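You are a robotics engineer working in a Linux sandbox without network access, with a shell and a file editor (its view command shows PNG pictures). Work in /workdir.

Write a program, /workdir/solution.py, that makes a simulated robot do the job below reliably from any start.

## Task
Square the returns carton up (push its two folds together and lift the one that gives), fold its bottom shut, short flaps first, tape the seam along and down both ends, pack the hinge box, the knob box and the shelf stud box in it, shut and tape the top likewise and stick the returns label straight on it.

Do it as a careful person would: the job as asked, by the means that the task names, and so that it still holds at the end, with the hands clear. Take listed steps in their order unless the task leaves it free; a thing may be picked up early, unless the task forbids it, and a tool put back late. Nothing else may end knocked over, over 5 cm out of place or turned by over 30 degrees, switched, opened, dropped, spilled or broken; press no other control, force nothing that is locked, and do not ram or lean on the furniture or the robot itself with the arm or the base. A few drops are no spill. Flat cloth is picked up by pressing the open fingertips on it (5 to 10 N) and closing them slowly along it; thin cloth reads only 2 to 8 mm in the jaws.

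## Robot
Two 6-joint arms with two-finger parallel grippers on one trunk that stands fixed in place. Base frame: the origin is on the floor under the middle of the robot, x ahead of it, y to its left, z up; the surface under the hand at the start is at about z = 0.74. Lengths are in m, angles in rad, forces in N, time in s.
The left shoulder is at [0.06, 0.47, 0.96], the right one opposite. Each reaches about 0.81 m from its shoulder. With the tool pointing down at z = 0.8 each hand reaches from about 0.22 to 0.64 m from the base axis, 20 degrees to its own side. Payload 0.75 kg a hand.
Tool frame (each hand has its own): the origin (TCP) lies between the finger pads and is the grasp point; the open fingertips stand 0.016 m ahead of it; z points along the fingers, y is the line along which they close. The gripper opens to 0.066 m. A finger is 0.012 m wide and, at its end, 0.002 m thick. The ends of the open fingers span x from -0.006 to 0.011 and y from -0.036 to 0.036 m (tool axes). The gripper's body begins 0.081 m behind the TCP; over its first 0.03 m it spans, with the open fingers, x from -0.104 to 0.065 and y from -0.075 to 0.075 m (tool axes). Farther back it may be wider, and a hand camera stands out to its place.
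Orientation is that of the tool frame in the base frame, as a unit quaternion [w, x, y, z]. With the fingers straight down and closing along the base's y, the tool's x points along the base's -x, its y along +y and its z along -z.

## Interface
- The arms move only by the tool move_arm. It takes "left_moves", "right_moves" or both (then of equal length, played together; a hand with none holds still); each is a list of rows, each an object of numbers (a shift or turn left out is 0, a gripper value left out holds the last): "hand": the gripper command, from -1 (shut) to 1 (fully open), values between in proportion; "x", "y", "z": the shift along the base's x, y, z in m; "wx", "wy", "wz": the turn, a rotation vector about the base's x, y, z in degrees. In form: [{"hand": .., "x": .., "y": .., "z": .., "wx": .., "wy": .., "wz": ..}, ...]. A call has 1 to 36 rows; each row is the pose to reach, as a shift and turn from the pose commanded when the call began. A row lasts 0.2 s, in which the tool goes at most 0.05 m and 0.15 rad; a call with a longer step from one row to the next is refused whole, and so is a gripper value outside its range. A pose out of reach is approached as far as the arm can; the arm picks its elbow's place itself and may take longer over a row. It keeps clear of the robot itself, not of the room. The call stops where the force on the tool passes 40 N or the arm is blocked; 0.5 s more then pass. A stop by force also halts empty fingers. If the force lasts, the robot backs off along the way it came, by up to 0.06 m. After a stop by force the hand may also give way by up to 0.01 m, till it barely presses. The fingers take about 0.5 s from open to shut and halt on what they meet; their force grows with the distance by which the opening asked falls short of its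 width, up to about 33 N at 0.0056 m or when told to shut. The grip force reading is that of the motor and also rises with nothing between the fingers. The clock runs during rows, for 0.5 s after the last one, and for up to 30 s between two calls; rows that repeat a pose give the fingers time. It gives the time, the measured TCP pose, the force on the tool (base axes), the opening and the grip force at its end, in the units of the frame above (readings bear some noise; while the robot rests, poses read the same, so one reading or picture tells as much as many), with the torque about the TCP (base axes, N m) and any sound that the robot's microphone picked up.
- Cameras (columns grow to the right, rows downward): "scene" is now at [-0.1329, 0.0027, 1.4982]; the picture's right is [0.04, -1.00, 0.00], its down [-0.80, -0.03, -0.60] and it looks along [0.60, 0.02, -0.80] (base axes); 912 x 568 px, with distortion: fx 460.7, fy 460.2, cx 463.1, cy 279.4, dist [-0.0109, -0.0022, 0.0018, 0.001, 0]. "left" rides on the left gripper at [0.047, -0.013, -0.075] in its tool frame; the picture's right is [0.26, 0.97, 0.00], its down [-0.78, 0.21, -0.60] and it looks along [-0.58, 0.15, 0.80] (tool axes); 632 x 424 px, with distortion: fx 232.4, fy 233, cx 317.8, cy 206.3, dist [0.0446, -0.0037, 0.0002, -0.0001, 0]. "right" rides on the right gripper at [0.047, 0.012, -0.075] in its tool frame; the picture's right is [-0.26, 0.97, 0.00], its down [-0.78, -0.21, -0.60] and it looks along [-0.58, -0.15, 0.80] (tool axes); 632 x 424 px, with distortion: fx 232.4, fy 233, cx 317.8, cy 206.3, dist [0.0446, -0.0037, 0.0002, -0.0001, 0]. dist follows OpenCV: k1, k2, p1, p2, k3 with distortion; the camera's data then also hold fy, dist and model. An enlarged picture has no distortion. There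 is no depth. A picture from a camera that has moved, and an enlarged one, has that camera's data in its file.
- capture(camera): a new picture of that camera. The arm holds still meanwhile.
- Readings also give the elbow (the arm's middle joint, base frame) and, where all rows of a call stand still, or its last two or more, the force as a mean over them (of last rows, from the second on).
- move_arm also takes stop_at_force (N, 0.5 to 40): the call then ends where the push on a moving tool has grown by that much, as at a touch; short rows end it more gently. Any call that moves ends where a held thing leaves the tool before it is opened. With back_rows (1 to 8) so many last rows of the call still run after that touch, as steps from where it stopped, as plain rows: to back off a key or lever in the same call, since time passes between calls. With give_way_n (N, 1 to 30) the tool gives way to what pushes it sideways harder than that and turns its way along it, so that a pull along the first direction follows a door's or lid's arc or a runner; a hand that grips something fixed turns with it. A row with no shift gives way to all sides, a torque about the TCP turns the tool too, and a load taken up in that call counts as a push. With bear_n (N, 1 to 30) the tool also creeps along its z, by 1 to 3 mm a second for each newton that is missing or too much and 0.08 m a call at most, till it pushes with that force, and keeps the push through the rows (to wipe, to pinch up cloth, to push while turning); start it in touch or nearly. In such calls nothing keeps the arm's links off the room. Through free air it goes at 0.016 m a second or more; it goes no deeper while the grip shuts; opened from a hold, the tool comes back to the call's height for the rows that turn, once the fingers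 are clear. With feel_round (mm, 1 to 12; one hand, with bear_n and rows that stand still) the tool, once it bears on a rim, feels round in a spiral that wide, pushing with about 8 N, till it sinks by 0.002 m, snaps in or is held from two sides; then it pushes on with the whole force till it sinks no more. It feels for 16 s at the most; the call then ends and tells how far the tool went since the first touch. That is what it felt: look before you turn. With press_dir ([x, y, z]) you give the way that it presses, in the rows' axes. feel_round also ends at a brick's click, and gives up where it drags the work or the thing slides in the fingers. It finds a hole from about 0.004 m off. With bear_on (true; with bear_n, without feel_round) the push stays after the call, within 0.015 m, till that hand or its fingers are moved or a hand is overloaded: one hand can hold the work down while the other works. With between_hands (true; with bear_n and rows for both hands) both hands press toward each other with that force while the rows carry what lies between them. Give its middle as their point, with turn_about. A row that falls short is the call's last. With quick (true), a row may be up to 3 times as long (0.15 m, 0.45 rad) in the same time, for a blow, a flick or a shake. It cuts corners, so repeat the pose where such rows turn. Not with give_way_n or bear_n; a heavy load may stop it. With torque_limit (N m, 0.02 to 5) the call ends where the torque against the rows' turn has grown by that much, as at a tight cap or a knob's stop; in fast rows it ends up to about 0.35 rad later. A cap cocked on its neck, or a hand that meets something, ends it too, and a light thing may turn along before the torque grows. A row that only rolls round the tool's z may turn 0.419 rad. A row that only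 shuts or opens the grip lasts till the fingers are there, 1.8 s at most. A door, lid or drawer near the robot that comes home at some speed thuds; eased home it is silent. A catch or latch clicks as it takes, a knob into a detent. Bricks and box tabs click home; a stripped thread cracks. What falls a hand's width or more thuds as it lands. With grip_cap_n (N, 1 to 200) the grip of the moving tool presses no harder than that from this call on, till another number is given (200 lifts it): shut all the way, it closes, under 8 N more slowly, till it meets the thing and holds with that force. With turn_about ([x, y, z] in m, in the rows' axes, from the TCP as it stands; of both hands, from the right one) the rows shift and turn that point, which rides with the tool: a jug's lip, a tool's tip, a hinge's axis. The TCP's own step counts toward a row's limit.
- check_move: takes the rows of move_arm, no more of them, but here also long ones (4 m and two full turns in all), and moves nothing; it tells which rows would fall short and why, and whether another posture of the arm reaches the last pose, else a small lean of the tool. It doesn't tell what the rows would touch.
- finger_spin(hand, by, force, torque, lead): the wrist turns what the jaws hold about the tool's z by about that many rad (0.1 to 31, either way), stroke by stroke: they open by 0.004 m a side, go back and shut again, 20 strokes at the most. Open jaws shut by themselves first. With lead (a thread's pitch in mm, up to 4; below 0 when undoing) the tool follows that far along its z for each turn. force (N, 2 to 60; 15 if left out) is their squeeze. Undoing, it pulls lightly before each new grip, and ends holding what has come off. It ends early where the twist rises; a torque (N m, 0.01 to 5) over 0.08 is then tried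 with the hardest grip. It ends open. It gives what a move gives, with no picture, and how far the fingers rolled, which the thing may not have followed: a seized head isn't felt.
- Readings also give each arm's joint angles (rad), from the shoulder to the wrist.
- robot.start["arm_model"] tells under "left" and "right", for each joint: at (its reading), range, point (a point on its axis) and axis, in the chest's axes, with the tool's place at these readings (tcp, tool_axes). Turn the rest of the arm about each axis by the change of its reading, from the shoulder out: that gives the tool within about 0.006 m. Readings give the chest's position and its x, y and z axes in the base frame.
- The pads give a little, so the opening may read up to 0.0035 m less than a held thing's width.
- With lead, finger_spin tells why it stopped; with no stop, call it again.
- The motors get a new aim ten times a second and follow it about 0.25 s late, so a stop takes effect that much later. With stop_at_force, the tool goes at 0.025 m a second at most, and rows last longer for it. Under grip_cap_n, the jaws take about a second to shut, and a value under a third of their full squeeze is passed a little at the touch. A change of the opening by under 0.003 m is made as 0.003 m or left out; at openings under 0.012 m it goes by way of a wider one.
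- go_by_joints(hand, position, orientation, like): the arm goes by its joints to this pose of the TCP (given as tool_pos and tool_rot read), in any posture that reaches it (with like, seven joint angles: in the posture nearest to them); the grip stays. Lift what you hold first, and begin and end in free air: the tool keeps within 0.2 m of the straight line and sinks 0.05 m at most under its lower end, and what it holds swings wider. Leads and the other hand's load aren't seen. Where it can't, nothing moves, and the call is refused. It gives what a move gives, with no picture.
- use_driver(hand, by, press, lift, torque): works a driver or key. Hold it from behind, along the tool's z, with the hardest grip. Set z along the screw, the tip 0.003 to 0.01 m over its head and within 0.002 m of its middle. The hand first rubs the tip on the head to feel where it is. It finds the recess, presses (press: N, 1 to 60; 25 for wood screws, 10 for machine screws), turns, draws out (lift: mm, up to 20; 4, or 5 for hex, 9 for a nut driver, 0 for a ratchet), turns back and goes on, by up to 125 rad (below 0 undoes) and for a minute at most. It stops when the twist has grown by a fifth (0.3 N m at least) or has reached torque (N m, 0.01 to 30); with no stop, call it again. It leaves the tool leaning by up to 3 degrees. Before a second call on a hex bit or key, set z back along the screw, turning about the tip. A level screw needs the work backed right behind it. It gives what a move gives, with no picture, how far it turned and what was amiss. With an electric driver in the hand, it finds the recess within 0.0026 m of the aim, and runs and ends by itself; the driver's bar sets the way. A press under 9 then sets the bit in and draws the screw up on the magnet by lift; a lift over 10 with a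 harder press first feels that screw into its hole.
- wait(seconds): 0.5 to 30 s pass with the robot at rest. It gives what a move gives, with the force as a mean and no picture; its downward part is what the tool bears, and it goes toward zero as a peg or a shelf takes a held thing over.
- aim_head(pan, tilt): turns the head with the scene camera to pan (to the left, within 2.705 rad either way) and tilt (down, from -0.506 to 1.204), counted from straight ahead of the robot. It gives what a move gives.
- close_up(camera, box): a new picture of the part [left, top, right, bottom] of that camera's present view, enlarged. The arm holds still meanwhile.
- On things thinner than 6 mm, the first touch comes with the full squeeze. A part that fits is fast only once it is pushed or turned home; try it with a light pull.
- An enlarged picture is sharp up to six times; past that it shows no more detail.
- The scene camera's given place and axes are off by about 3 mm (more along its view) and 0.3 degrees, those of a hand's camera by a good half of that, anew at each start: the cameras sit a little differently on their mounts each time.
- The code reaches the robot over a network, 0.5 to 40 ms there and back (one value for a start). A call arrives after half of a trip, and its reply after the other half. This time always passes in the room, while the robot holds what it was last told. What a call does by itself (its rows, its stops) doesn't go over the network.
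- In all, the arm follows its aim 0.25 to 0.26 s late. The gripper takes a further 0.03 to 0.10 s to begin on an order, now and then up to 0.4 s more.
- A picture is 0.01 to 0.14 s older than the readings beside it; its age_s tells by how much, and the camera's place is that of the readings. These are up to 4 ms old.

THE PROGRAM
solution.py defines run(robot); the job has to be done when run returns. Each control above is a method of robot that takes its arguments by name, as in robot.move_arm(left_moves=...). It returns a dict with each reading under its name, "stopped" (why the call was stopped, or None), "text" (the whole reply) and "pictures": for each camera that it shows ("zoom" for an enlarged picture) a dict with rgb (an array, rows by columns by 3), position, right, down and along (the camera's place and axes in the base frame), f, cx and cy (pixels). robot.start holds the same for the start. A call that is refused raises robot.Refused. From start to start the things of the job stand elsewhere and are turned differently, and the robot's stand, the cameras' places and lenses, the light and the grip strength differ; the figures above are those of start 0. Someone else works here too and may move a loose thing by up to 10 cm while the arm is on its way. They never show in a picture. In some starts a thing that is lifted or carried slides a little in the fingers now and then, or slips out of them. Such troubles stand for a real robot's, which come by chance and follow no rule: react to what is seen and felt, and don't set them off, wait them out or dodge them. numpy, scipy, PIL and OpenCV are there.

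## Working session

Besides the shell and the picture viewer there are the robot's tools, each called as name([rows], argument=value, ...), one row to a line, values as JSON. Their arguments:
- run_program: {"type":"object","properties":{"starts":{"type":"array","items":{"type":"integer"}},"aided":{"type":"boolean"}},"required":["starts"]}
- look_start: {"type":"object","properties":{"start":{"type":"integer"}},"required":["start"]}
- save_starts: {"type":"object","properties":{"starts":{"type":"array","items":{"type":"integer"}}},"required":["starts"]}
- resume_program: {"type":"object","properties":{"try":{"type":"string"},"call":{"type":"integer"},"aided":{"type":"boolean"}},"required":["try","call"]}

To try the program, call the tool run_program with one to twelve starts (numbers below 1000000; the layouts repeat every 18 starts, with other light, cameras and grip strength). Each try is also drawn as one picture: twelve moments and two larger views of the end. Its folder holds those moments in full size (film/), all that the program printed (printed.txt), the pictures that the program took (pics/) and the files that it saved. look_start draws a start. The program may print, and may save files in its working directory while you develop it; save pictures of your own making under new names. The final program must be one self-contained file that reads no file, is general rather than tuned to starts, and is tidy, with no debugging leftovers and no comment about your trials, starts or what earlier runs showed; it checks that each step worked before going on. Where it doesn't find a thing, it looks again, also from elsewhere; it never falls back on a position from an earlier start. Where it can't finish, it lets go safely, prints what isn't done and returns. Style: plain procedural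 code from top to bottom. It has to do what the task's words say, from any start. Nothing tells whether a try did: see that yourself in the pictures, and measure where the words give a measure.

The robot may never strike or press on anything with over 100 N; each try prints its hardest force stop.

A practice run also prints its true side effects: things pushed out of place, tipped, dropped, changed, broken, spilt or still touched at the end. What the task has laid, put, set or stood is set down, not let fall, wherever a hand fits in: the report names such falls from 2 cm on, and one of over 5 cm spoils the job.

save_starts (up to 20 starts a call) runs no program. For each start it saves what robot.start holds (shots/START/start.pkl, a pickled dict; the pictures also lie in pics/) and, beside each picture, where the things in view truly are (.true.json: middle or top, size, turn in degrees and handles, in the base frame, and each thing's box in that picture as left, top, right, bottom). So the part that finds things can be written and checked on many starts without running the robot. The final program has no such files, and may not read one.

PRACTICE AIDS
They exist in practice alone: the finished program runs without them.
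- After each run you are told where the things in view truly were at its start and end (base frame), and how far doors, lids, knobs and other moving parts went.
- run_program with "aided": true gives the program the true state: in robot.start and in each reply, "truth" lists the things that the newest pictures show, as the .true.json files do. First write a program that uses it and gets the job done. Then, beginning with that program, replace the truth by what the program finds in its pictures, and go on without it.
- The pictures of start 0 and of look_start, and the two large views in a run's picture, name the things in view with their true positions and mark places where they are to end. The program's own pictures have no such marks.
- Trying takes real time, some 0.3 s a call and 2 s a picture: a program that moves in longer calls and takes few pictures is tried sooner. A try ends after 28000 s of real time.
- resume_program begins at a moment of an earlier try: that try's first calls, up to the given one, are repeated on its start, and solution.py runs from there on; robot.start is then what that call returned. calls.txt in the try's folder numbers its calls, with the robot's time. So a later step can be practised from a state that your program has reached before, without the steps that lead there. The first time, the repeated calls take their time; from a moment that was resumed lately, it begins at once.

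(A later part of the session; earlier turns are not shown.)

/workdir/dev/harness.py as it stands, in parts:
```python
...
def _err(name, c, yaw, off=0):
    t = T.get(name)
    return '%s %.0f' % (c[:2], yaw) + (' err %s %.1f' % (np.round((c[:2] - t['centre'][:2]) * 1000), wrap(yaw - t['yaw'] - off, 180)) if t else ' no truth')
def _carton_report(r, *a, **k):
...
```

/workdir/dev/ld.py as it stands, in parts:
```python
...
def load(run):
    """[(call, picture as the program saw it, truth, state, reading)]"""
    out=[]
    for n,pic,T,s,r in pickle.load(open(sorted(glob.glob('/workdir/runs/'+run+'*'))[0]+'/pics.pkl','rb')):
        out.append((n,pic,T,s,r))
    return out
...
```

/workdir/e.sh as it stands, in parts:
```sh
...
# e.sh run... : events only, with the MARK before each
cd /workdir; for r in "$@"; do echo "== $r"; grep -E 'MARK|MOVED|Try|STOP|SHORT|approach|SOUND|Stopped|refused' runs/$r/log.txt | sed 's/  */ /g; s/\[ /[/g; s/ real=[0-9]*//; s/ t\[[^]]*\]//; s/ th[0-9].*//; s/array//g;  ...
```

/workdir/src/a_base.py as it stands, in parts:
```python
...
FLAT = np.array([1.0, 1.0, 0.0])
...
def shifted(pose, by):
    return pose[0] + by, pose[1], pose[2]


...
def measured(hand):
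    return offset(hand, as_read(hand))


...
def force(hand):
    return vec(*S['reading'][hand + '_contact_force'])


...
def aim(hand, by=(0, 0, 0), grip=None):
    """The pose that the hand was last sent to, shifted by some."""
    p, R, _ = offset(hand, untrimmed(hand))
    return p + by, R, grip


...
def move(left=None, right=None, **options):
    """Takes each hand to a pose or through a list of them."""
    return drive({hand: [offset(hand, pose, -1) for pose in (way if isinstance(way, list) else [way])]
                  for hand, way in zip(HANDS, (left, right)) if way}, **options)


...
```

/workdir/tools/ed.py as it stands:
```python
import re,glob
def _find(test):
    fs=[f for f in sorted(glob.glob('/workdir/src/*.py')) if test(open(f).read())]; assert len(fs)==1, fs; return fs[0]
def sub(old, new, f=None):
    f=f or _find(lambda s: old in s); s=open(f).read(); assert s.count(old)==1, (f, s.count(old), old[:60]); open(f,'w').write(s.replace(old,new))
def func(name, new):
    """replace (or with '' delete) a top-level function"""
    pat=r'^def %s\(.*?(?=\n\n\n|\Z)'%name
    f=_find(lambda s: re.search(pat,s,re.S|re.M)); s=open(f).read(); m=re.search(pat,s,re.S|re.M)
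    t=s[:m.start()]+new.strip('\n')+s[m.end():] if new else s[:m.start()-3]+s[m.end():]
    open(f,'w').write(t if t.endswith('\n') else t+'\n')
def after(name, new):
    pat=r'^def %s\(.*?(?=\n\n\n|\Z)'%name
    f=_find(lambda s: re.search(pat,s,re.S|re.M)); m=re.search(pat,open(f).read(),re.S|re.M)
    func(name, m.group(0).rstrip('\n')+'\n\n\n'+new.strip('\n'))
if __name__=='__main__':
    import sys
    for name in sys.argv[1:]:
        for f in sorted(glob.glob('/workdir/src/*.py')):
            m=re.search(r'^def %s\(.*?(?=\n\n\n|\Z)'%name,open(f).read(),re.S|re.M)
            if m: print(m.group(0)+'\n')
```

run_program(starts=[7,8,10,13], aided=true)

```text
start 7: the program ran to its end; ended at 166 s after 122 calls; force stops 0; side effects: none; picture: runs/141_start7/film.png
truly, at the start (base frame, m): returns carton middle [0.456, -0.183, 0.742], turned -58.0 degrees; hinge box middle [0.47, 0.157, 0.759], turned 29.0 degrees; returns carton inside top [0.419, -0.207, 0.818], turned -58.0 degrees; knob box middle [0.495, 0.004, 0.759], turned 178.0 degrees; shelf stud box middle [0.642, -0.072, 0.754], turned 24.0 degrees; returns label middle [0.66, 0.116, 0.815], turned -66.0 degrees; returns carton front bottom flap middle [0.381, -0.231, 0.742], turned to 0.0 degrees (shut 90.0, open 0.0); returns carton left bottom flap middle [0.366, -0.199, 0.748], turned to 0.0 degrees (shut 90.0, open 0.0); returns carton left wall middle [0.438, -0.154, 0.748], turned to 2.0 degrees (shut 90.0, open 0.0); returns carton back bottom flap middle [0.461, -0.358, 0.751], turned to 0.0 degrees (shut 90.0, open 0.0); returns carton back wall middle [0.536, -0.31, 0.751], turned to 178.0 degrees (shut 90.0, open 0.0); returns carton left top flap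 middle [0.51, -0.108, 0.748], turned to 0.0 degrees (shut 90.0, open 0.0); returns carton front top flap middle [0.532, -0.136, 0.742], turned to 0.0 degrees (shut 90.0, open 0.0); returns carton back top flap middle [0.611, -0.263, 0.751], turned to 0.0 degrees (shut 90.0, open 0.0); label feeder middle [0.684, 0.127, 0.777], turned -66.0 degrees
truly, at the end (base frame, m): returns carton middle [0.456, -0.183, 0.742], turned -58.0 degrees; hinge box middle [0.47, 0.157, 0.759], turned 29.0 degrees; returns carton inside top [0.419, -0.207, 0.818], turned -58.0 degrees; knob box middle [0.495, 0.004, 0.759], turned 178.0 degrees; shelf stud box middle [0.642, -0.072, 0.754], turned 24.0 degrees; returns label middle [0.66, 0.116, 0.815], turned -66.0 degrees; blue tape gun middle [0.566, -0.606, 0.769], turned -8.0 degrees; returns carton right bottom flap middle [0.483, -0.385, 0.744], turned to -0.0 degrees (shut 90.0, open 0.0); returns carton back bottom flap middle [0.461, -0.358, 0.751], turned to 0.0 degrees (shut 90.0, open 0.0)
truly, parts that move: returns carton front bottom flap turns from 90 (shut) to 0 (open) degrees: 0 at the start, 0 to 0 on the way, 0 at the end; returns carton left bottom flap turns from 90 (shut) to 0 (open) degrees: 0 at the start, 0 to 0 on the way, 0 at the end; returns carton left wall turns from 90 (shut) to 0 (open) degrees: 2 at the start, 2 to 2 on the way, 2 at the end; returns carton back bottom flap turns from 90 (shut) to 0 (open) degrees: 0 at the start, 0 to 0 on the way, 0 at the end; returns carton back wall turns from 90 (shut) to 0 (open) degrees: 178 at the start, 178 to 178 on the way, 178 at the end; returns carton left top flap turns from 90 (shut) to 0 (open) degrees: 0 at the start, 0 to 0 on the way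, 0 at the end; returns carton front top flap turns from 90 (shut) to 0 (open) degrees: 0 at the start, 0 to 0 on the way, 0 at the end; returns carton back top flap turns from 90 (shut) to 0 (open) degrees: 0 at the start, 0 to 0 on the way, 0 at the end

start 8: the program ran to its end; ended at 177 s after 137 calls; force stops 0; side effects: none; picture: runs/141_start8/film.png
truly, at the start (base frame, m): returns carton middle [0.421, -0.145, 0.742], turned -117.0 degrees; hinge box middle [0.334, 0.161, 0.759], turned -1.0 degrees; returns carton inside top [0.381, -0.125, 0.818], turned -117.0 degrees; knob box middle [0.467, 0.048, 0.759], turned -174.0 degrees; shelf stud box middle [0.596, -0.041, 0.754], turned -97.0 degrees; returns label middle [0.574, 0.117, 0.815], turned -91.0 degrees; returns carton back wall middle [0.353, -0.279, 0.751], turned to 178.0 degrees (shut 90.0, open 0.0); returns carton back bottom flap middle [0.274, -0.239, 0.751], turned to 0.0 degrees (shut 90.0, open 0.0); returns carton back top flap middle [0.432, -0.319, 0.751], turned to 0.0 degrees (shut 90.0, open 0.0); returns carton front bottom flap middle [0.342, -0.105, 0.742], turned to 0.0 degrees (shut 90.0, open 0.0); returns carton left wall middle [0.437, -0.114, 0.748], turned to 2.0 degrees (shut 90.0, open 0.0); returns carton left bottom flap middle [0.361, -0.076, 0.748], turned to 0.0 degrees (shut 90.0, open 0.0); returns carton front top flap middle [0.5, -0.186, 0.742], turned to 0.0 degrees (shut 90.0, open 0.0); returns carton left top flap middle [0.513, -0.153, 0.748], turned to 0.0 degrees (shut 90.0, open 0.0); label feeder middle [0.6, 0.117, 0.777], turned -91.0 degrees; leaflet middle [0.749, -0.246, 0.873], turned -89.0 degrees
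truly, at the end (base frame, m): returns carton middle [0.421, -0.145, 0.742], turned -117.0 degrees; hinge box middle [0.334, 0.161, 0.759], turned -1.0 degrees; returns carton inside top [0.381, -0.125, 0.818], turned -117.0 degrees; knob box middle [0.467, 0.048, 0.759], turned -174.0 degrees; shelf stud box middle [0.596, -0.041, 0.754], turned -97.0 degrees; returns label middle [0.574, 0.117, 0.815], turned -91.0 degrees; blue tape gun middle [0.526, -0.565, 0.769], turned 1.0 degrees; returns carton right top flap middle [0.413, -0.349, 0.744], turned to -0.0 degrees (shut 90.0, open 0.0); returns carton back top flap middle [0.432, -0.319, 0.751], turned to 0.0 degrees (shut 90.0, open 0.0); returns carton back wall middle [0.353, -0.279, 0.751], turned to 178.0 degrees (shut 90.0, open 0.0)
truly, parts that move: returns carton back wall turns from 90 (shut) to 0 (open) degrees: 178 at the start, 178 to 178 on the way, 178 at the end; returns carton back bottom flap turns from 90 (shut) to 0 (open) degrees: 0 at the start, 0 to 0 on the way, 0 at the end; returns carton back top flap turns from 90 (shut) to 0 (open) degrees: 0 at the start, 0 to 0 on the way, 0 at the end; returns carton front bottom flap turns from 90 (shut) to 0 (open) degrees: 0 at the start, 0 to 0 on the way, 0 at the end; returns carton left wall turns from 90 (shut) to 0 (open) degrees: 2 at the start, 2 to 2 on the way, 2 at the end; returns carton left bottom flap turns from 90 (shut) to 0 (open) degrees: 0 at the start, 0 to 0 on the way, 0 at the end; returns carton front top flap turns from 90 (shut) to 0 (open) degrees: 0 at the start, 0 to 0 on the way, 0 at the end; returns carton left top flap turns from 90 (shut) to 0 (open) degrees: 0 at the start, 0 to 0 on the way, 0 at the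 end

start 10: the program ran to its end; ended at 169 s after 130 calls; force stops 0; side effects: none; picture: runs/141_start10/film.png
truly, at the start (base frame, m): returns carton middle [0.397, -0.164, 0.742], turned -112.0 degrees; hinge box middle [0.38, 0.108, 0.759], turned -76.0 degrees; returns carton inside top [0.355, -0.148, 0.818], turned -112.0 degrees; knob box middle [0.25, 0.039, 0.759], turned 84.0 degrees; shelf stud box middle [0.529, -0.006, 0.754], turned 94.0 degrees; returns label middle [0.47, 0.125, 0.815], turned -90.0 degrees; returns carton left wall middle [0.409, -0.131, 0.748], turned to 2.0 degrees (shut 90.0, open 0.0); label feeder middle [0.496, 0.125, 0.777], turned -90.0 degrees; returns carton back wall middle [0.342, -0.303, 0.751], turned to 178.0 degrees (shut 90.0, open 0.0); returns carton front bottom flap middle [0.314, -0.131, 0.742], turned to 0.0 degrees (shut 90.0, open 0.0); returns carton left bottom flap middle [0.33, -0.1, 0.748], turned to 0.0 degrees (shut 90.0, open 0.0); returns carton left top flap middle [0.488, -0.162, 0.748], turned to 0.0 degrees (shut 90.0, open 0.0); returns carton front top flap middle [0.479, -0.196, 0.742], turned to 0.0 degrees (shut 90.0, open 0.0); returns carton back bottom flap middle [0.259, -0.271, 0.751], turned to 0.0 degrees (shut 90.0, open 0.0); returns carton back top flap middle [0.424, -0.336, 0.751], turned to 0.0 degrees (shut 90.0, open 0.0); leaflet middle [0.719, -0.25, 0.873], turned -90.0 degrees
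truly, at the end (base frame, m): returns carton middle [0.397, -0.164, 0.742], turned -112.0 degrees; hinge box middle [0.38, 0.108, 0.759], turned -76.0 degrees; returns carton inside top [0.355, -0.148, 0.818], turned -112.0 degrees; knob box middle [0.25, 0.039, 0.759], turned 84.0 degrees; shelf stud box middle [0.529, -0.006, 0.754], turned 94.0 degrees; returns label middle [0.47, 0.125, 0.815], turned -90.0 degrees; blue tape gun middle [0.385, -0.587, 0.769], turned 11.0 degrees; returns carton right top flap middle [0.408, -0.367, 0.744], turned to -0.0 degrees (shut 90.0, open 0.0); returns carton back top flap middle [0.424, -0.336, 0.751], turned to 0.0 degrees (shut 90.0, open 0.0); returns carton back wall middle [0.342, -0.303, 0.751], turned to 178.0 degrees (shut 90.0, open 0.0); returns carton back bottom flap middle [0.259, -0.271, 0.751], turned to 0.0 degrees (shut 90.0, open 0.0)
truly, parts that move: returns carton left wall turns from 90 (shut) to 0 (open) degrees: 2 at the start, 2 to 2 on the way, 2 at the end; returns carton back wall turns from 90 (shut) to 0 (open) degrees: 178 at the start, 178 to 178 on the way, 178 at the end; returns carton front bottom flap turns from 90 (shut) to 0 (open) degrees: 0 at the start, 0 to 0 on the way, 0 at the end; returns carton left bottom flap turns from 90 (shut) to 0 (open) degrees: 0 at the start, 0 to 0 on the way, 0 at the end; returns carton left top flap turns from 90 (shut) to 0 (open) degrees: 0 at the start, 0 to 0 on the way, 0 at the end; returns carton front top flap turns from 90 (shut) to 0 (open) degrees: 0 at the start, 0 to 0 on the way, 0 at the end; returns carton back bottom flap turns from 90 (shut) to 0 (open) degrees: 0 at the start, 0 to 0 on the way, 0 at the end; returns carton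 back top flap turns from 90 (shut) to 0 (open) degrees: 0 at the start, 0 to 0 on the way, 0 at the end

start 13: the program ran to its end; ended at 164 s after 125 calls; force stops 0; side effects: none; picture: runs/141_start13/film.png
truly, at the start (base frame, m): returns carton middle [0.365, -0.175, 0.742], turned -90.0 degrees; hinge box middle [0.338, 0.192, 0.759], turned 38.0 degrees; returns carton inside top [0.32, -0.175, 0.818], turned -90.0 degrees; knob box middle [0.248, 0.045, 0.759], turned 26.0 degrees; shelf stud box middle [0.505, 0.011, 0.754], turned 27.0 degrees; returns label middle [0.47, 0.125, 0.815], turned -90.0 degrees; returns carton left bottom flap middle [0.28, -0.14, 0.748], turned to 0.0 degrees (shut 90.0, open 0.0); returns carton front bottom flap middle [0.276, -0.175, 0.742], turned to 0.0 degrees (shut 90.0, open 0.0); returns carton left wall middle [0.365, -0.14, 0.748], turned to 2.0 degrees (shut 90.0, open 0.0); returns carton back bottom flap middle [0.276, -0.325, 0.751], turned to 0.0 degrees (shut 90.0, open 0.0); returns carton left top flap middle [0.45, -0.14, 0.748], turned to 0.0 degrees (shut 90.0, open 0.0); returns carton back wall middle [0.365, -0.325, 0.751], turned to 178.0 degrees (shut 90.0, open 0.0); returns carton front top flap middle [0.454, -0.175, 0.742], turned to 0.0 degrees (shut 90.0, open 0.0); label feeder middle [0.496, 0.125, 0.777], turned -90.0 degrees; returns carton back top flap middle [0.454, -0.325, 0.751], turned to 0.0 degrees (shut 90.0, open 0.0)
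truly, at the end (base frame, m): returns carton middle [0.365, -0.175, 0.742], turned -90.0 degrees; hinge box middle [0.338, 0.192, 0.759], turned 38.0 degrees; returns carton inside top [0.32, -0.175, 0.818], turned -90.0 degrees; knob box middle [0.248, 0.045, 0.759], turned 26.0 degrees; shelf stud box middle [0.505, 0.011, 0.754], turned 27.0 degrees; returns label middle [0.47, 0.125, 0.815], turned -90.0 degrees; blue tape gun middle [0.386, -0.592, 0.769], turned 10.0 degrees; returns carton right wall middle [0.365, -0.36, 0.744], turned to 2.0 degrees (shut 90.0, open 0.0); returns carton back bottom flap middle [0.276, -0.325, 0.751], turned to 0.0 degrees (shut 90.0, open 0.0); returns carton back wall middle [0.365, -0.325, 0.751], turned to 178.0 degrees (shut 90.0, open 0.0); returns carton right top flap middle [0.45, -0.36, 0.744], turned to -0.0 degrees (shut 90.0, open 0.0); returns carton back top flap middle [0.454, -0.325, 0.751], turned to 0.0 degrees (shut 90.0, open 0.0)
truly, parts that move: returns carton left bottom flap turns from 90 (shut) to 0 (open) degrees: 0 at the start, 0 to 0 on the way, 0 at the end; returns carton front bottom flap turns from 90 (shut) to 0 (open) degrees: 0 at the start, 0 to 0 on the way, 0 at the end; returns carton left wall turns from 90 (shut) to 0 (open) degrees: 2 at the start, 2 to 2 on the way, 2 at the end; returns carton back bottom flap turns from 90 (shut) to 0 (open) degrees: 0 at the start, 0 to 0 on the way, 0 at the end; returns carton left top flap turns from 90 (shut) to 0 (open) degrees: 0 at the start, 0 to 0 on the way, 0 at the end; returns carton back wall turns from 90 (shut) to 0 (open) degrees: 178 at the start, 178 to 178 on the way, 178 at the end; returns carton front top flap turns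 from 90 (shut) to 0 (open) degrees: 0 at the start, 0 to 0 on the way, 0 at the end; returns carton back top flap turns from 90 (shut) to 0 (open) degrees: 0 at the start, 0 to 0 on the way, 0 at the end
```

```bash
cd /workdir && for s in 7 8 10 13; do grep -E "gripped|ingun|Try|SHORT|STOP|^   gun \[" runs/141_start$s/log.txt | tr -s ' ' | sed 's/\. / /g; s/\.\]/]/g; s/\[ /[/g; s/ no truth//; s/ err.*//' | uniq | cut -c1-110 | paste -sd'|'; done
```

```text
 gun [0.571 -0.609] -8| gun [0.578 -0.61 ] -8| gripped o20.2 miss[1 0 -1] lag-3 F2| ingun o19.9 g27 [-49 -10 -9] [2 -2 2]| gun [0.574 -0.609] -8| gun [0.573 -0.609] -9| gripped o19.5 miss[1 1 1] lag-3 F2| ingun o19.5 g28 [-49 -11 -10] [-0 -1 1]| gun [0.572 -0.611] -7| gun [0.571 -0.612] -7| gripped o19.3 miss[2 7 1] lag-2 F4| ingun o19.3 g28 [-51 -10 -11] [1 -0 2]| gun [0.573 -0.611] -8
 gun [0.536 -0.564] 1| gun [0.534 -0.575] 1| gripped o19.7 miss[1 2 0] lag-4 F3| ingun o19.6 g20 [-52 -16 -7] [0 -2 2]| gun [0.528 -0.567] 1| gun [0.528 -0.568] 1| gripped o19.7 miss[-1 5 0] lag-3 F6| ingun o19.6 g20 [-51 -17 -6] [2 -1 2]| gun [0.527 -0.57 ] 1| gripped o19.9 miss[0 10 0] lag-3 F7| ingun o19.5 g20 [-53 -16 -6] [3 -1 2]| gun [0.532 -0.57 ] 1
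 gun [0.397 -0.589] 10| gun [0.388 -0.586] 9| gun [0.388 -0.585] 10| gripped o19.8 miss[0 0 1] lag-6 F3| ingun o19.5 g32 [-49 -18 -8] [5 1 0]| gun [0.381 -0.578] 10| gripped o19.5 miss[1 1 2] lag-7 F2| ingun o18.9 g32 [-50 -18 -10] [2 3 1]| gun [0.387 -0.588] 10| gripped o19.5 miss[1 2 2] lag-6 F3| ingun o20.1 g33 [-52 -17 -7] [1 3 1]| gun [0.384 -0.586] 10
 gun [0.387 -0.577] 10| gun [0.397 -0.583] 10| gun [0.396 -0.583] 10| gripped o19.6 miss[0 3 0] lag-6 F8| ingun o19.5 g33 [-47 -13 -15] [0 -0 0]| gun [0.392 -0.584] 10| gun [0.391 -0.583] 10| gripped o19.6 miss[0 2 1] lag-6 F10| ingun o19.5 g33 [-47 -12 -16] [3 0 1]| gun [0.391 -0.582] 10| gripped o19.5 miss[0 2 0] lag-6 F8| ingun o19.4 g33 [-47 -13 -15] [1 -0 1]| gun [0.394 -0.589] 11
```

```bash
cd /workdir; cat src/g_bottom.py src/j_pack.py
```

```text
# ------------------------------------------------- squaring and the bottom

def drag_flat(goal, goal_yaw):
    """Slides the flat carton with a fingertip of each hand; if one cannot reach it, with the other's on its middle."""
    F, yaw = S['carton']

    def best_way(hand, spots):
        options = [[dragging(hand, F + (goal - F) * k * FLAT + turn(Z, yaw + (goal_yaw - yaw) * k) @ (*spot, 0.008), lean, swerve)
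                    for k in np.linspace(0, 1, 4)] for lean in (20, 35, 50) for swerve in (0, 35, -35) for spot in spots]
        room, best = easiest(hand, options, obstacles('carton'))
        return room, hand, options[best]

    plans = [best_way(hand, [(-along * SIDE[hand], across) for across in (0, -0.085, 0.085) for along in (0.11, 0.15, 0.07)])
             for hand in HANDS]
    if min(plans)[0] < 0.003:
        plans = [max(best_way(hand, [(0, 0)]) for hand in HANDS)]
    ways = {hand: way for _, hand, way in plans}
    approach(**{hand: shifted(way[0], Z * 0.025) for hand, way in ways.items()})
    require(press(list(ways), 0.011), 'the fingertips have not met the flat carton')
    ends = {hand: measured(hand)[0] + way[-1][0] - way[0][0] for hand, way in ways.items()}
    move(**{hand: [shifted(pose, aim(hand)[0] - way[0][0]) for pose in way[1:]] for hand, way in ways.items()}, speed=0.06)
    for _ in range(3):
        move(**{hand: aim(hand, np.clip(ends[hand] - measured(hand)[0], -0.015, 0.015) * FLAT) for hand in ways}, speed=0.06)
    move(**{hand: aim(hand, Z * 0.05 - lag(hand) * FLAT) for hand in ways})
    S['carton'] = at_height(goal, TABLE), goal_yaw if len(ways) == 2 else yaw


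def place_flat():
    F, yaw = see_flat()
    goal, goal_yaw, best = choose(to_square, (-90, -80, -100), F, obstacles('carton'))
    for _ in range(5):
        if suits(to_square, F, yaw, best) and abs(yaw + 90) < 18:
            return
        drag_flat(goal, goal_yaw)
        F, yaw = see_flat()


def fold_span():
    """How far the fingertips of the two hands are apart."""
    tips = [p + R @ TIP for p, R, _ in map(measured, HANDS)]
    return np.linalg.norm(tips[0] - tips[1])


def close_in(u):
    """From a touch on the table, the fingertips skim it until the folds hold them back; pressed down they would jam."""
    floor = {hand: measured(hand)[0][2] for hand in HANDS}
    nudge(HANDS, Z * 0.005)
    for _ in range(24):
        steps = {}
        for hand, most in zip(HANDS, (0.008, 0.013)):
            inward, height = u * SIDE[hand], measured(hand)[0][2] - floor[hand]
            free = lag(hand) @ inward < most and force(hand) @ inward > -14
            if free or height < 0.0005 or force(hand)[2] > 12:
                steps[hand] = aim(hand, inward * 0.004 * free + Z * max(0.0018 - height, 0.0003 * (force(hand)[2] - 8)))
        if not steps:
            return
        move(**steps, speed=0.03)


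def push_folds():
    """Pushes the two folds together and lifts the right one, until the carton opens into a tube."""
    place_flat()
    F, yaw = S['carton']
    u = heading(yaw)
    approach(*[shifted(pose, Z * 0.028) for pose in at_folds(F, yaw, 0.016)])
    require(press(HANDS, 0.005), 'the fingertips have not met the table')
    close_in(u)
    move(right=aim('right', Z * 0.085 - u * 0.016), speed=0.06)
    span = fold_span()
    for _ in range(24):
        relief = Z * 0.0003 * max(force('left')[2] - 12, 0)
        if fold_span() < span - 0.01 or not move(aim('left', relief), aim('right', Z * 0.001 - u * 0.004), speed=0.012):
            break
    require(fold_span() < span - 0.006, 'the folds do not give')
    move(aim('left', (0.008 - lag('left') @ u) * u), aim('right', (-0.012 - lag('right') @ u) * u), speed=0.05)
    (left, R, _), (right, _, _) = measured('left'), measured('right')
    F = at_height(left + R @ TIP + u * 0.185, TABLE)
    F += heading(yaw + 90) * ((right - left) @ heading(yaw + 90))
    retrim('left', aim('left')[0] - at_folds(F, yaw, 0)[0][0])
    S['trim']['right'] = -u * 0.008, S['trim']['right'][1]
    require(move_both([at_folds(F, yaw, 0, skew) for skew in (42, 55, 70, 80, 88)], speed=0.05), 'the walls do not rise')
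    call('wait', seconds=20)
    move(aim('left', Z * 0.05 - u * 0.04), [at_folds(F, yaw, 0.005, skew)[1] for skew in (70, 55)]
         + [at_folds(F, yaw, 0.04, 45)[1]], speed=0.08)
    S['carton'] = F, yaw
    require(see_lying(48) > 28, 'the carton has stayed flat')


def see_lying(skew):
    return see_carton(lambda x, y, yaw, skew: lying_panels(*(vec(x, y, 0) + heading(yaw) * 0.075 * (cos(skew) - 1))[:2], yaw, skew),
                      TABLE, (skew,), (10,))[0]


def stand_up():
    """Lifts the lying tube by its upper bottom flap and stands it on its top flaps."""
    stand_clear(['left'])
    skew = see_lying(48)
    F, yaw = S['carton']
    O = choose(to_stand, [-90], F, obstacles('carton'))[0] + BOTTOM
    hinge = upper_hinge(F, yaw, skew)
    pinch = on_flap(hinge, yaw, 45, 0.8)
    over_edge = hinge - heading(yaw + 90) * 0.058 + Z * 0.004, pinch[1], 0.8
    approach(right=shifted(over_edge, -0.045 * pinch[1][:, 2] - heading(yaw + 90) * 0.01))
    move(right=over_edge, speed=0.08)
    move(right=[on_flap(hinge, yaw, 20, -1)[:1] + (pinch[1], -1)] + [gripping(pinch, -1)] * 4, speed=0.04, grip_cap_n=20)
    way = standing_up(O, skew)
    half = (pinch[0] + way[0][0]) / 2 + Z * 0.01, part_turn(pinch[1], way[0][1], 0.5), -1
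    require(move(right=[half] + way, speed=0.08), 'the tube has caught on something')
    grip(['right'], 0.3)
    move(right=raised('right', aim('right'), 0.05))
    S['carton'], S['skew'] = (O, -90), skew
    stand_clear(['right'])


def make_square():
    """Pinches both short flaps and bends the walls past square, by more than they spring back.

    The tube is left a shade over square: from there it cannot sag back under the push on its flaps.
    """
    spring, rest = 60, 93
    skew, bends = see_tube(S['skew'])
    goal, _, best = choose(to_fold_short, [-90], S['carton'][0], obstacles('carton'))
    for _ in range(6):
        O, yaw = S['carton']
        if abs(skew - rest - 0.5) < 3 and suits(to_fold_short, O, yaw, best):
            return
        pair = short_flap_pinch(O, yaw, skew, 12, 0.5, bends)
        approach(*[shifted(pose, Z * 0.048) for pose in pair])
        move_both([pair], speed=0.08)
        landed = min(lag(hand)[2] for hand in HANDS) < -0.02
        if not landed:
            grip(HANDS, -1)
        held = not landed and min(opening(hand) for hand in HANDS) > 0.001
        if held:
            bend = lambda *angles: move_both([short_flap_pinch(goal + BOTTOM + Z * 0.005, -90, angle, 3, -1)
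                                              for angle in angles], speed=0.1)
            if skew < rest - 2.5:
                require(bend((skew + 90) / 2, 90, 90 + spring / 2, 90 + spring), 'the walls do not give')
                call('wait', seconds=15)
                bend(90 + spring / 2)
                spring = min(spring + 6, 70)
            bend(rest)
            nudge(HANDS, -Z * 0.007)
            S['carton'], skew = (goal + BOTTOM, -90), rest
        grip(HANDS, 0.3)
        move(*[raised(hand, aim(hand), 0.05) for hand in HANDS])
        stand_clear()
        skew, bends = see_tube(skew)
    require(abs(skew - 90) < 7, 'the carton does not stay square')


def lay_short_flaps():
    """Lays the short bottom flaps down with open fingers, which keep the loose tube square meanwhile."""
    see_tube(93)
    O, yaw = S['carton']
    folds = first_folds(O, yaw)
    approach(*[shifted(pose, Z * 0.04) for pose in folds[0]])
    require(move_both(folds, speed=0.07), 'the short flaps do not give')
    call('wait', seconds=5)
    move_both([folding(O, heading(yaw), 0.11, *stage) for stage in ((100, 0.04, 38), (70, 0.045, 38), (35, 0.06, 38),
                                                                    (-10, 0.08, 38))], speed=0.1)
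    S['flaps'] = 0, 70


def sink_short_flaps():
    """Bends the short bottom flaps far in and holds them, so that they spring back no higher than level."""
    folds = deep_folds(*see_standing())
    approach(*[shifted(pose, Z * 0.03) for pose in folds[0]])
    require(move_both(folds, speed=0.06), 'the short flaps do not give')
    call('wait', seconds=20)
    move_both([folds[3], folds[1], [shifted(pose, Z * 0.04) for pose in folds[0]]], speed=0.1)
    S['flaps'] = 0, 90


# ------------------------------------------------------ turning and shutting

def stroke(goal_yaw, over, goal):
    """Takes the carton by two corners, slides it to over and turns it toward goal_yaw; once there, slides it to goal."""
    O, yaw = S['carton']
    shut = min(S['flaps']) >= 90
    room = lambda a: min(ease(hand, [pose], obstacles('carton'))[0] for hand, pose in zip(HANDS, turning(O, yaw, a, 0.015, shut)))
    corner, by = max(((a, np.clip(a + goal_yaw - yaw, min(a, 42), max(a, 138)) - a)
                      for a in yaw + 45 + 90 * np.arange(-8, 9) if 35 < a < 145),
                     key=lambda option: (room(option[0]) > -0.012, abs(option[1]) - 0.01 * abs(option[0] - 90)))
    last = abs(yaw + by - goal_yaw) < 1
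    over, goal = (O + goal) / 2 if last and abs(by) < 30 else over, at_height(goal if last else over, O[2])
    stage = lambda place, turned, gap: turning(at_height(place, O[2]), yaw + turned, corner + turned, gap, shut)
    approach(*stage(O, 0, 0.028))
    move_both([stage(O, 0, 0.008)], speed=0.08)
    pinch_between(heading(corner), 0.011 if shut else 0.005)
    gap = (aim('left')[0] - aim('right')[0] - np.subtract(*[pose[0] for pose in stage(O, 0, 0)])) @ heading(corner) / 2
    require(move_both([stage(over, by * k, gap) for k in np.linspace(0, 1, 2 + int(abs(by) / 12))]
                      + [stage(goal, by, gap)], speed=0.08), 'the carton does not slide')
    miss = np.mean([pose[0] - measured(hand)[0] for hand, pose in zip(HANDS, stage(goal, by, gap))], axis=0)
    move_both([stage(goal + miss, by, gap), stage(goal + miss / 2, by, 0.035)], speed=0.08)
    S['carton'] = goal, yaw + by


def arrange(needs, yaws, extra=0):
    """Slides and turns the standing carton until it suits a step; extra turns it end for end on the way."""
    O, yaw = see_standing()
    blocks = obstacles('carton')
    over = choose(to_turn(O[2], min(S['flaps']) >= 90), [0], O, blocks)[0]
    goal, goal_yaw, best = choose(needs, yaws, O, blocks)
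    ends = 180 * np.floor((yaw - goal_yaw + 100) / 180) + extra
    for _ in range(8):
        by = goal_yaw + ends - yaw
        if (abs(by) < 6 and np.linalg.norm(goal - O * FLAT) < 0.009
                or abs(by) < (25 if len(yaws) > 1 else 6) and suits(needs, O, yaw - ends, best)):
            break
        persist(stroke, goal_yaw + ends, over, goal)
        halfway = (yaw + 2 * S['carton'][1]) / 3
        O, yaw = see_standing()
        yaw = halfway + wrap(yaw - halfway, 180)
        S['carton'] = O, yaw
    require(abs(goal_yaw + ends - yaw) < 30, 'the carton does not turn')
    S['carton'] = O, yaw - ends
    return S['carton']


def spread_flaps():
    """Bends the long flaps outward, so that the hands can reach into the carton from its sides."""
    O, yaw = see_standing()
    spreads = spreading(O, yaw)
    approach(*spreads[0])
    require(move_both(spreads[1:], speed=0.08), 'the long flaps do not spread')
    call('wait', seconds=2)
    move_both([beside(O, yaw, 0.13, 0.07, 35), beside(O, yaw, 0.15, 0.14, 40)], speed=0.12)
    S['flaps'] = -62, S['flaps'][1]


def fold_short():
    """Bends the short flaps far in and holds them, so that they spring back no higher than level."""
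    O, yaw = see_standing()
    folds = short_folds(O, yaw)
    approach(*[shifted(pose, Z * 0.045) for pose in folds[0]])
    bear_through(folds, 0.05)
    down = all(measured(hand)[0][2] < pose[0][2] + 0.012 for hand, pose in zip(HANDS, folds[-1]))
    call('wait', seconds=20 if down else 0.5)
    ease_off()
    move_both([folds[-4], folds[-7], [shifted(pose, Z * 0.06) for pose in folds[-10]]], speed=0.1)
    S['flaps'] = S['flaps'][0], 90 if down else 50
    require(down, 'a short flap has not gone down')


def crease_long(backer, last):
    """One hand bends its long flap down to an angle while the other backs the carton.

    An arm gives far under the level push. What makes up for that is taken back as the flap goes down, lest the
    fingertips shoot over its edge.
    """
    see_standing()
    for angle in np.linspace(0, last, 13):
        most = np.interp(angle, (35, 70), (0.045, 0.012))
        for hand, (dp, dR) in S['trim'].items():
            S['trim'][hand] = dp - dp * FLAT * (1 - most / max(np.hypot(*dp[:2]), most)), dR
        require(bear_through([closing(*S['carton'], angle, backer)], 0.07), 'a long flap does not give')


def draw_back(lift):
    """Brings the hands back beside the carton, the left one lifted off its flap first."""
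    ways = [[aim(hand, Z * up), shifted(pose, Z * up / 2), pose]
            for hand, pose, up in zip(HANDS, closing(*S['carton'], -45), (lift, 0))]
    ease_off()
    move(*ways, speed=0.12)


def hold_seam():
    """While the right hand keeps its long flap down, the left lays the other one down and takes both over."""
    O, yaw = see_standing()
    n = heading(yaw + 90)
    move(left=[shifted(holding_seam(O, yaw, 0.075), n * 0.09), holding_seam(O, yaw, 0.075)], speed=0.12)
    settle(['left'])
    move(left=holding_seam(O, yaw, 0.02), speed=0.05)
    move(left=retrim('left', (aim('left')[0] - measured('left')[0]) * FLAT), speed=0.05)
    move(left=holding_seam(O, yaw, -0.018), speed=0.05)
    move(right=[aim('right', Z * 0.06 - n * 0.02), aim('right', Z * 0.1 - n * 0.11)], speed=0.12)
    S['flaps'] = 90, 90
    O, yaw = see_standing()
    p, R, _ = measured('left')
    tips = p + R @ TIP_EDGE - lid(O)
    if tips @ heading(yaw + 90) > -0.003 or tips[2] > 0.016 or flap_raised():
        S['flaps'] = 38, 90
        raise RuntimeError('a long flap has sprung up')
    S['busy']['left'] = 'seam'


def flap_raised():
    """Whether the carton looks more as if a long flap had sprung up than as if it were shut."""
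    (O, yaw), picture = S['carton'], look_close(lid(S['carton'][0]), 0.46)
    shut, *sprung = [find_carton(picture, lambda x, y, yaw: standing_panels(O[2], x, y, yaw, 90, *flaps, 90, 90),
                                 (O[0], O[1], yaw), (0.01, 0.01, 4))[1] for flaps in ((90, 90), (40, 90), (90, 40), (15, 90), (90, 15))]
    return max(sprung) > shut + 0.012


def fold_long():
    """Folds the long flaps down and leaves the left hand on them.

    Pushed from one side, a steep flap would tip the carton over; pushed both at once all the way, one would
    give and the carton slide off that way. So they are started together and then bent one at a time.
    """
    folds = long_folds(*see_standing())
    approach(*folds[0])
    if S['flaps'][0] < 12:
        S['flaps'] = 0, 80
        require(bear_through(folds[1:], 0.055), 'the long flaps jam on the short ones')
        S['flaps'] = 12, 90
        draw_back(0)
    crease_long('right', 84)
    S['flaps'] = 25, 90
    draw_back(0.08)
    crease_long('left', 96)
    S['flaps'] = 60, 90
    hold_seam()


# ---------------------------------------------------------------- packing

def turn_over():
    """Lifts the carton between the hands, rolls it upright and sets it down where it is to be packed."""
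    if S['carton'][0][2] == BOTTOM_UP:
        goal, goal_yaw, _ = choose(to_pack, SEAM_YAWS, S['carton'][0], obstacles('carton'))
        O, yaw = arrange(to_lift, [goal_yaw])
        goal = goal + TOP
        way = flipping(O, goal, yaw, -0.016)
        approach(*rolling_over(O, yaw, 180, 0.03, -10))
        require(move_both(way[:1], speed=0.04), 'the hands have caught on the carton')
        require(move_both(way[1:-2], speed=0.08, spin=29), 'the carton has caught on something')
        S['carton'], S['flaps'] = (goal, yaw), (0, 0)
        if move_both(way[-2:-1], speed=0.07):
            move_both(way[-1:], speed=0.04)
        move_both([rolling_over(goal + Z * up, yaw, 0, gap, pitch) for up, gap, pitch in ((0.002, 0.03, 10), (0.14, 0.05, 40))],
                  speed=0.08)
    O, yaw = see_standing()
    if len(find_tape(look_close(O + Z * 0.1, 0.26), at_height(O, BOTTOM_UP), yaw)[0]) < 4:
        S['carton'], S['flaps'] = (at_height(O, BOTTOM_UP), yaw), (90, 90)
        raise RuntimeError('the carton has not turned over')


def pack_box(name, along, above):
    see_box(name)
    for _ in range(3):
        if box_grasp('left', *S[name], obstacles(name))[0] > 0.002 or not shift_box(name):
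            break
    take_box('left', name, box_grasp('left', *S[name], obstacles(name))[1])
    O, yaw = see_standing()
    way = entering(O, yaw)
    travel(left=way[0])
    require(move(left=way[1:] + [in_carton(O, yaw, along / 2, 0.085)], speed=0.12), 'the %s has slipped' % name)
    settle(['left'])
    move(left=in_carton(O, yaw, along, 0.045 + above / 2), speed=0.08)
    settle(['left'])
    set_down('left', in_carton(O, yaw, along, above))
    move(left=[in_carton(O, yaw, along, 0.045 + above / 2), in_carton(O, yaw, along / 2, 0.085)] + way[::-1], speed=0.14)
```

```bash
cd /workdir && PYTHONPATH=tools python3 - <<'P'
from ed import *
sub("for k in np.linspace(0, 1, 4)] for lean in (20, 35, 50)","for k in np.linspace(0, 1, 9)] for lean in (20, 35, 50)")
sub("""    move(**{hand: [shifted(pose, aim(hand)[0] - way[0][0]) for pose in way[1:]] for hand, way in ways.items()}, speed=0.06)
    for _ in range(3):
        move(**{hand: aim(hand, np.clip(ends[hand] - measured(hand)[0], -0.015, 0.015) * FLAT) for hand in ways}, speed=0.06)
""","""    for i in range(1, 9):
        move(**{hand: shifted(way[i], aim(hand)[0] - way[i - 1][0] + relief(hand, 16)) for hand, way in ways.items()}, speed=0.06)
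    for _ in range(3):
        move(**{hand: aim(hand, np.clip(ends[hand] - measured(hand)[0], -0.015, 0.015) * FLAT + relief(hand, 16))
                for hand in ways}, speed=0.06)
""")
sub("""        relief = Z * 0.0003 * max(force('left')[2] - 12, 0)
""","")
sub("not move(aim('left', relief), aim(","not move(aim('left', relief('left', 12)), aim(")
after('ease_off','''def relief(hand, most):
    """The lift that eases a hand which bears down with more than this force."""
    return Z * 0.0003 * max(force(hand)[2] - most, 0)
''')
P
awk '/MARK 1364/{f=1} f' runs/138_start7/log.txt | tr -s ' ' | sed 's/ th9.*//' | cut -c1-170 | head -40; grep calibration runs/138_start7/log.txt; python3 - <<'P'
import pickle
P=pickle.load(open('runs/138_start7/pics.pkl','rb')); print([p[0] for p in P if p[0]>1360])
P
for s in 2 4 6 10 11 13 15; do grep -E "stuck|label at" runs/138_start$s/log.txt | tr -s ' ' | sed 's/array//g; s/np.float64//g; s/\. / /g; s/\.\]/]/g; s/\.,/,/g; s/\[ /[/g; s/ \[0\..*//' | paste -sd'|'; done
```

```text
MARK 1364 arrange t=1540 real=2571 O[0.441 0.007 0.792] y164.0 t[-0. -0. 1.] th89.9 bb=90 bt=90 fb=90 ft=90 lb=90 lt=95 rb=90 rt=90 
 label [0.666 0.111] 24 err [ 6. -5.] 0.2
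 carton #1367 [0.449 0.003] -15.7 [] m0.98 
 STOP #1372 stopped in row 1 (left hand): the force on the tool passed its limit at 40 N (the readings are from after the stop); the commanded pose is now the measured on
Trying again, because the fingers have missed the label
 label [0.666 0.111] 24 err [ 6. -5.] 0.1
 carton #1387 [ 0.451 -0.017] -21.8 [] m0.96 
Trying again, because the fingers have missed the label
 label [0.666 0.111] 24 err [ 6. -5.] 0.2
 carton #1407 [ 0.479 -0.025] -25.8 [] m0.97 
MARK 1417 take_label t=1627 real=2666 O[ 0.468 -0.035 0.792] y154.0 t[-0. -0. 1.] th89.9 bb=90 bt=90 fb=90 ft=90 lb=90 lt=94 rt=90 
 stuck (array([-4., 35., 0.]), np.float64(-2.3))
 label at [-5. 45. 12.] 1 15 [0.845, 0.874]
 carton #1477 [ 0.471 -0.043] -27.5 [] m0.96 
 stuck (array([-10., 45., 0.]), np.float64(2.4))
 label at [-16. 46. -2.] 2 0 [0.845, 0.846]
MARK 1478 stick_label t=1689 real=2766 
The carton is packed, taped and labelled.
   calibration eye [ 1. -1.  5.] [ 0.2 -0.  -0. ] [ 0.4  0.1 -0.1 -1.9 -0.8  0.5] [ 0.   0.2  0.2 -1.5 -0.4  1.6]
[1364, 1366, 1367, 1378, 1386, 1387, 1398, 1406, 1407, 1417, 1419, 1477, 1478]
 stuck (([-1, 36, 0]), (-2.0))| label at [1 34 8] 1 8| stuck (([-3, 34, 0]), (0.2))| label at [-0 34 -2] 0 0
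 stuck (([2, 48, 0]), (12.6))| label at [4 50 5] 13 1| stuck (([19, 31, 0]), (-1.0))| label at [24 34 -2] -2 0
 stuck (([-0, 30, 0]), (0.5))| label at [2 30 5] 1 1| stuck (([-1, 29, 0]), (1.4))| label at [-7 28 -2] 1 0
 stuck (([0, 37, 0]), (2.3))| label at [4 38 4] 3 0| stuck (([1, 37, 0]), (2.5))| label at [1 38 -1] 2 0
 stuck (([2, 35, 0]), (1.3))| label at [4 34 4] 2 2| stuck (([1, 35, 0]), (1.7))| label at [2 35 -1] 2 0
 stuck (([3, 32, 0]), (-0.4))| label at [4 32 7] 1 5| stuck (([2, 31, 0]), (0.7))| label at [1 31 -2] 0 0
 stuck (([1, 29, 0]), (-0.6))| label at [3 29 5] 1 2| stuck (([1, 29, 0]), (0.1))| label at [5 29 -2] 0 0
```

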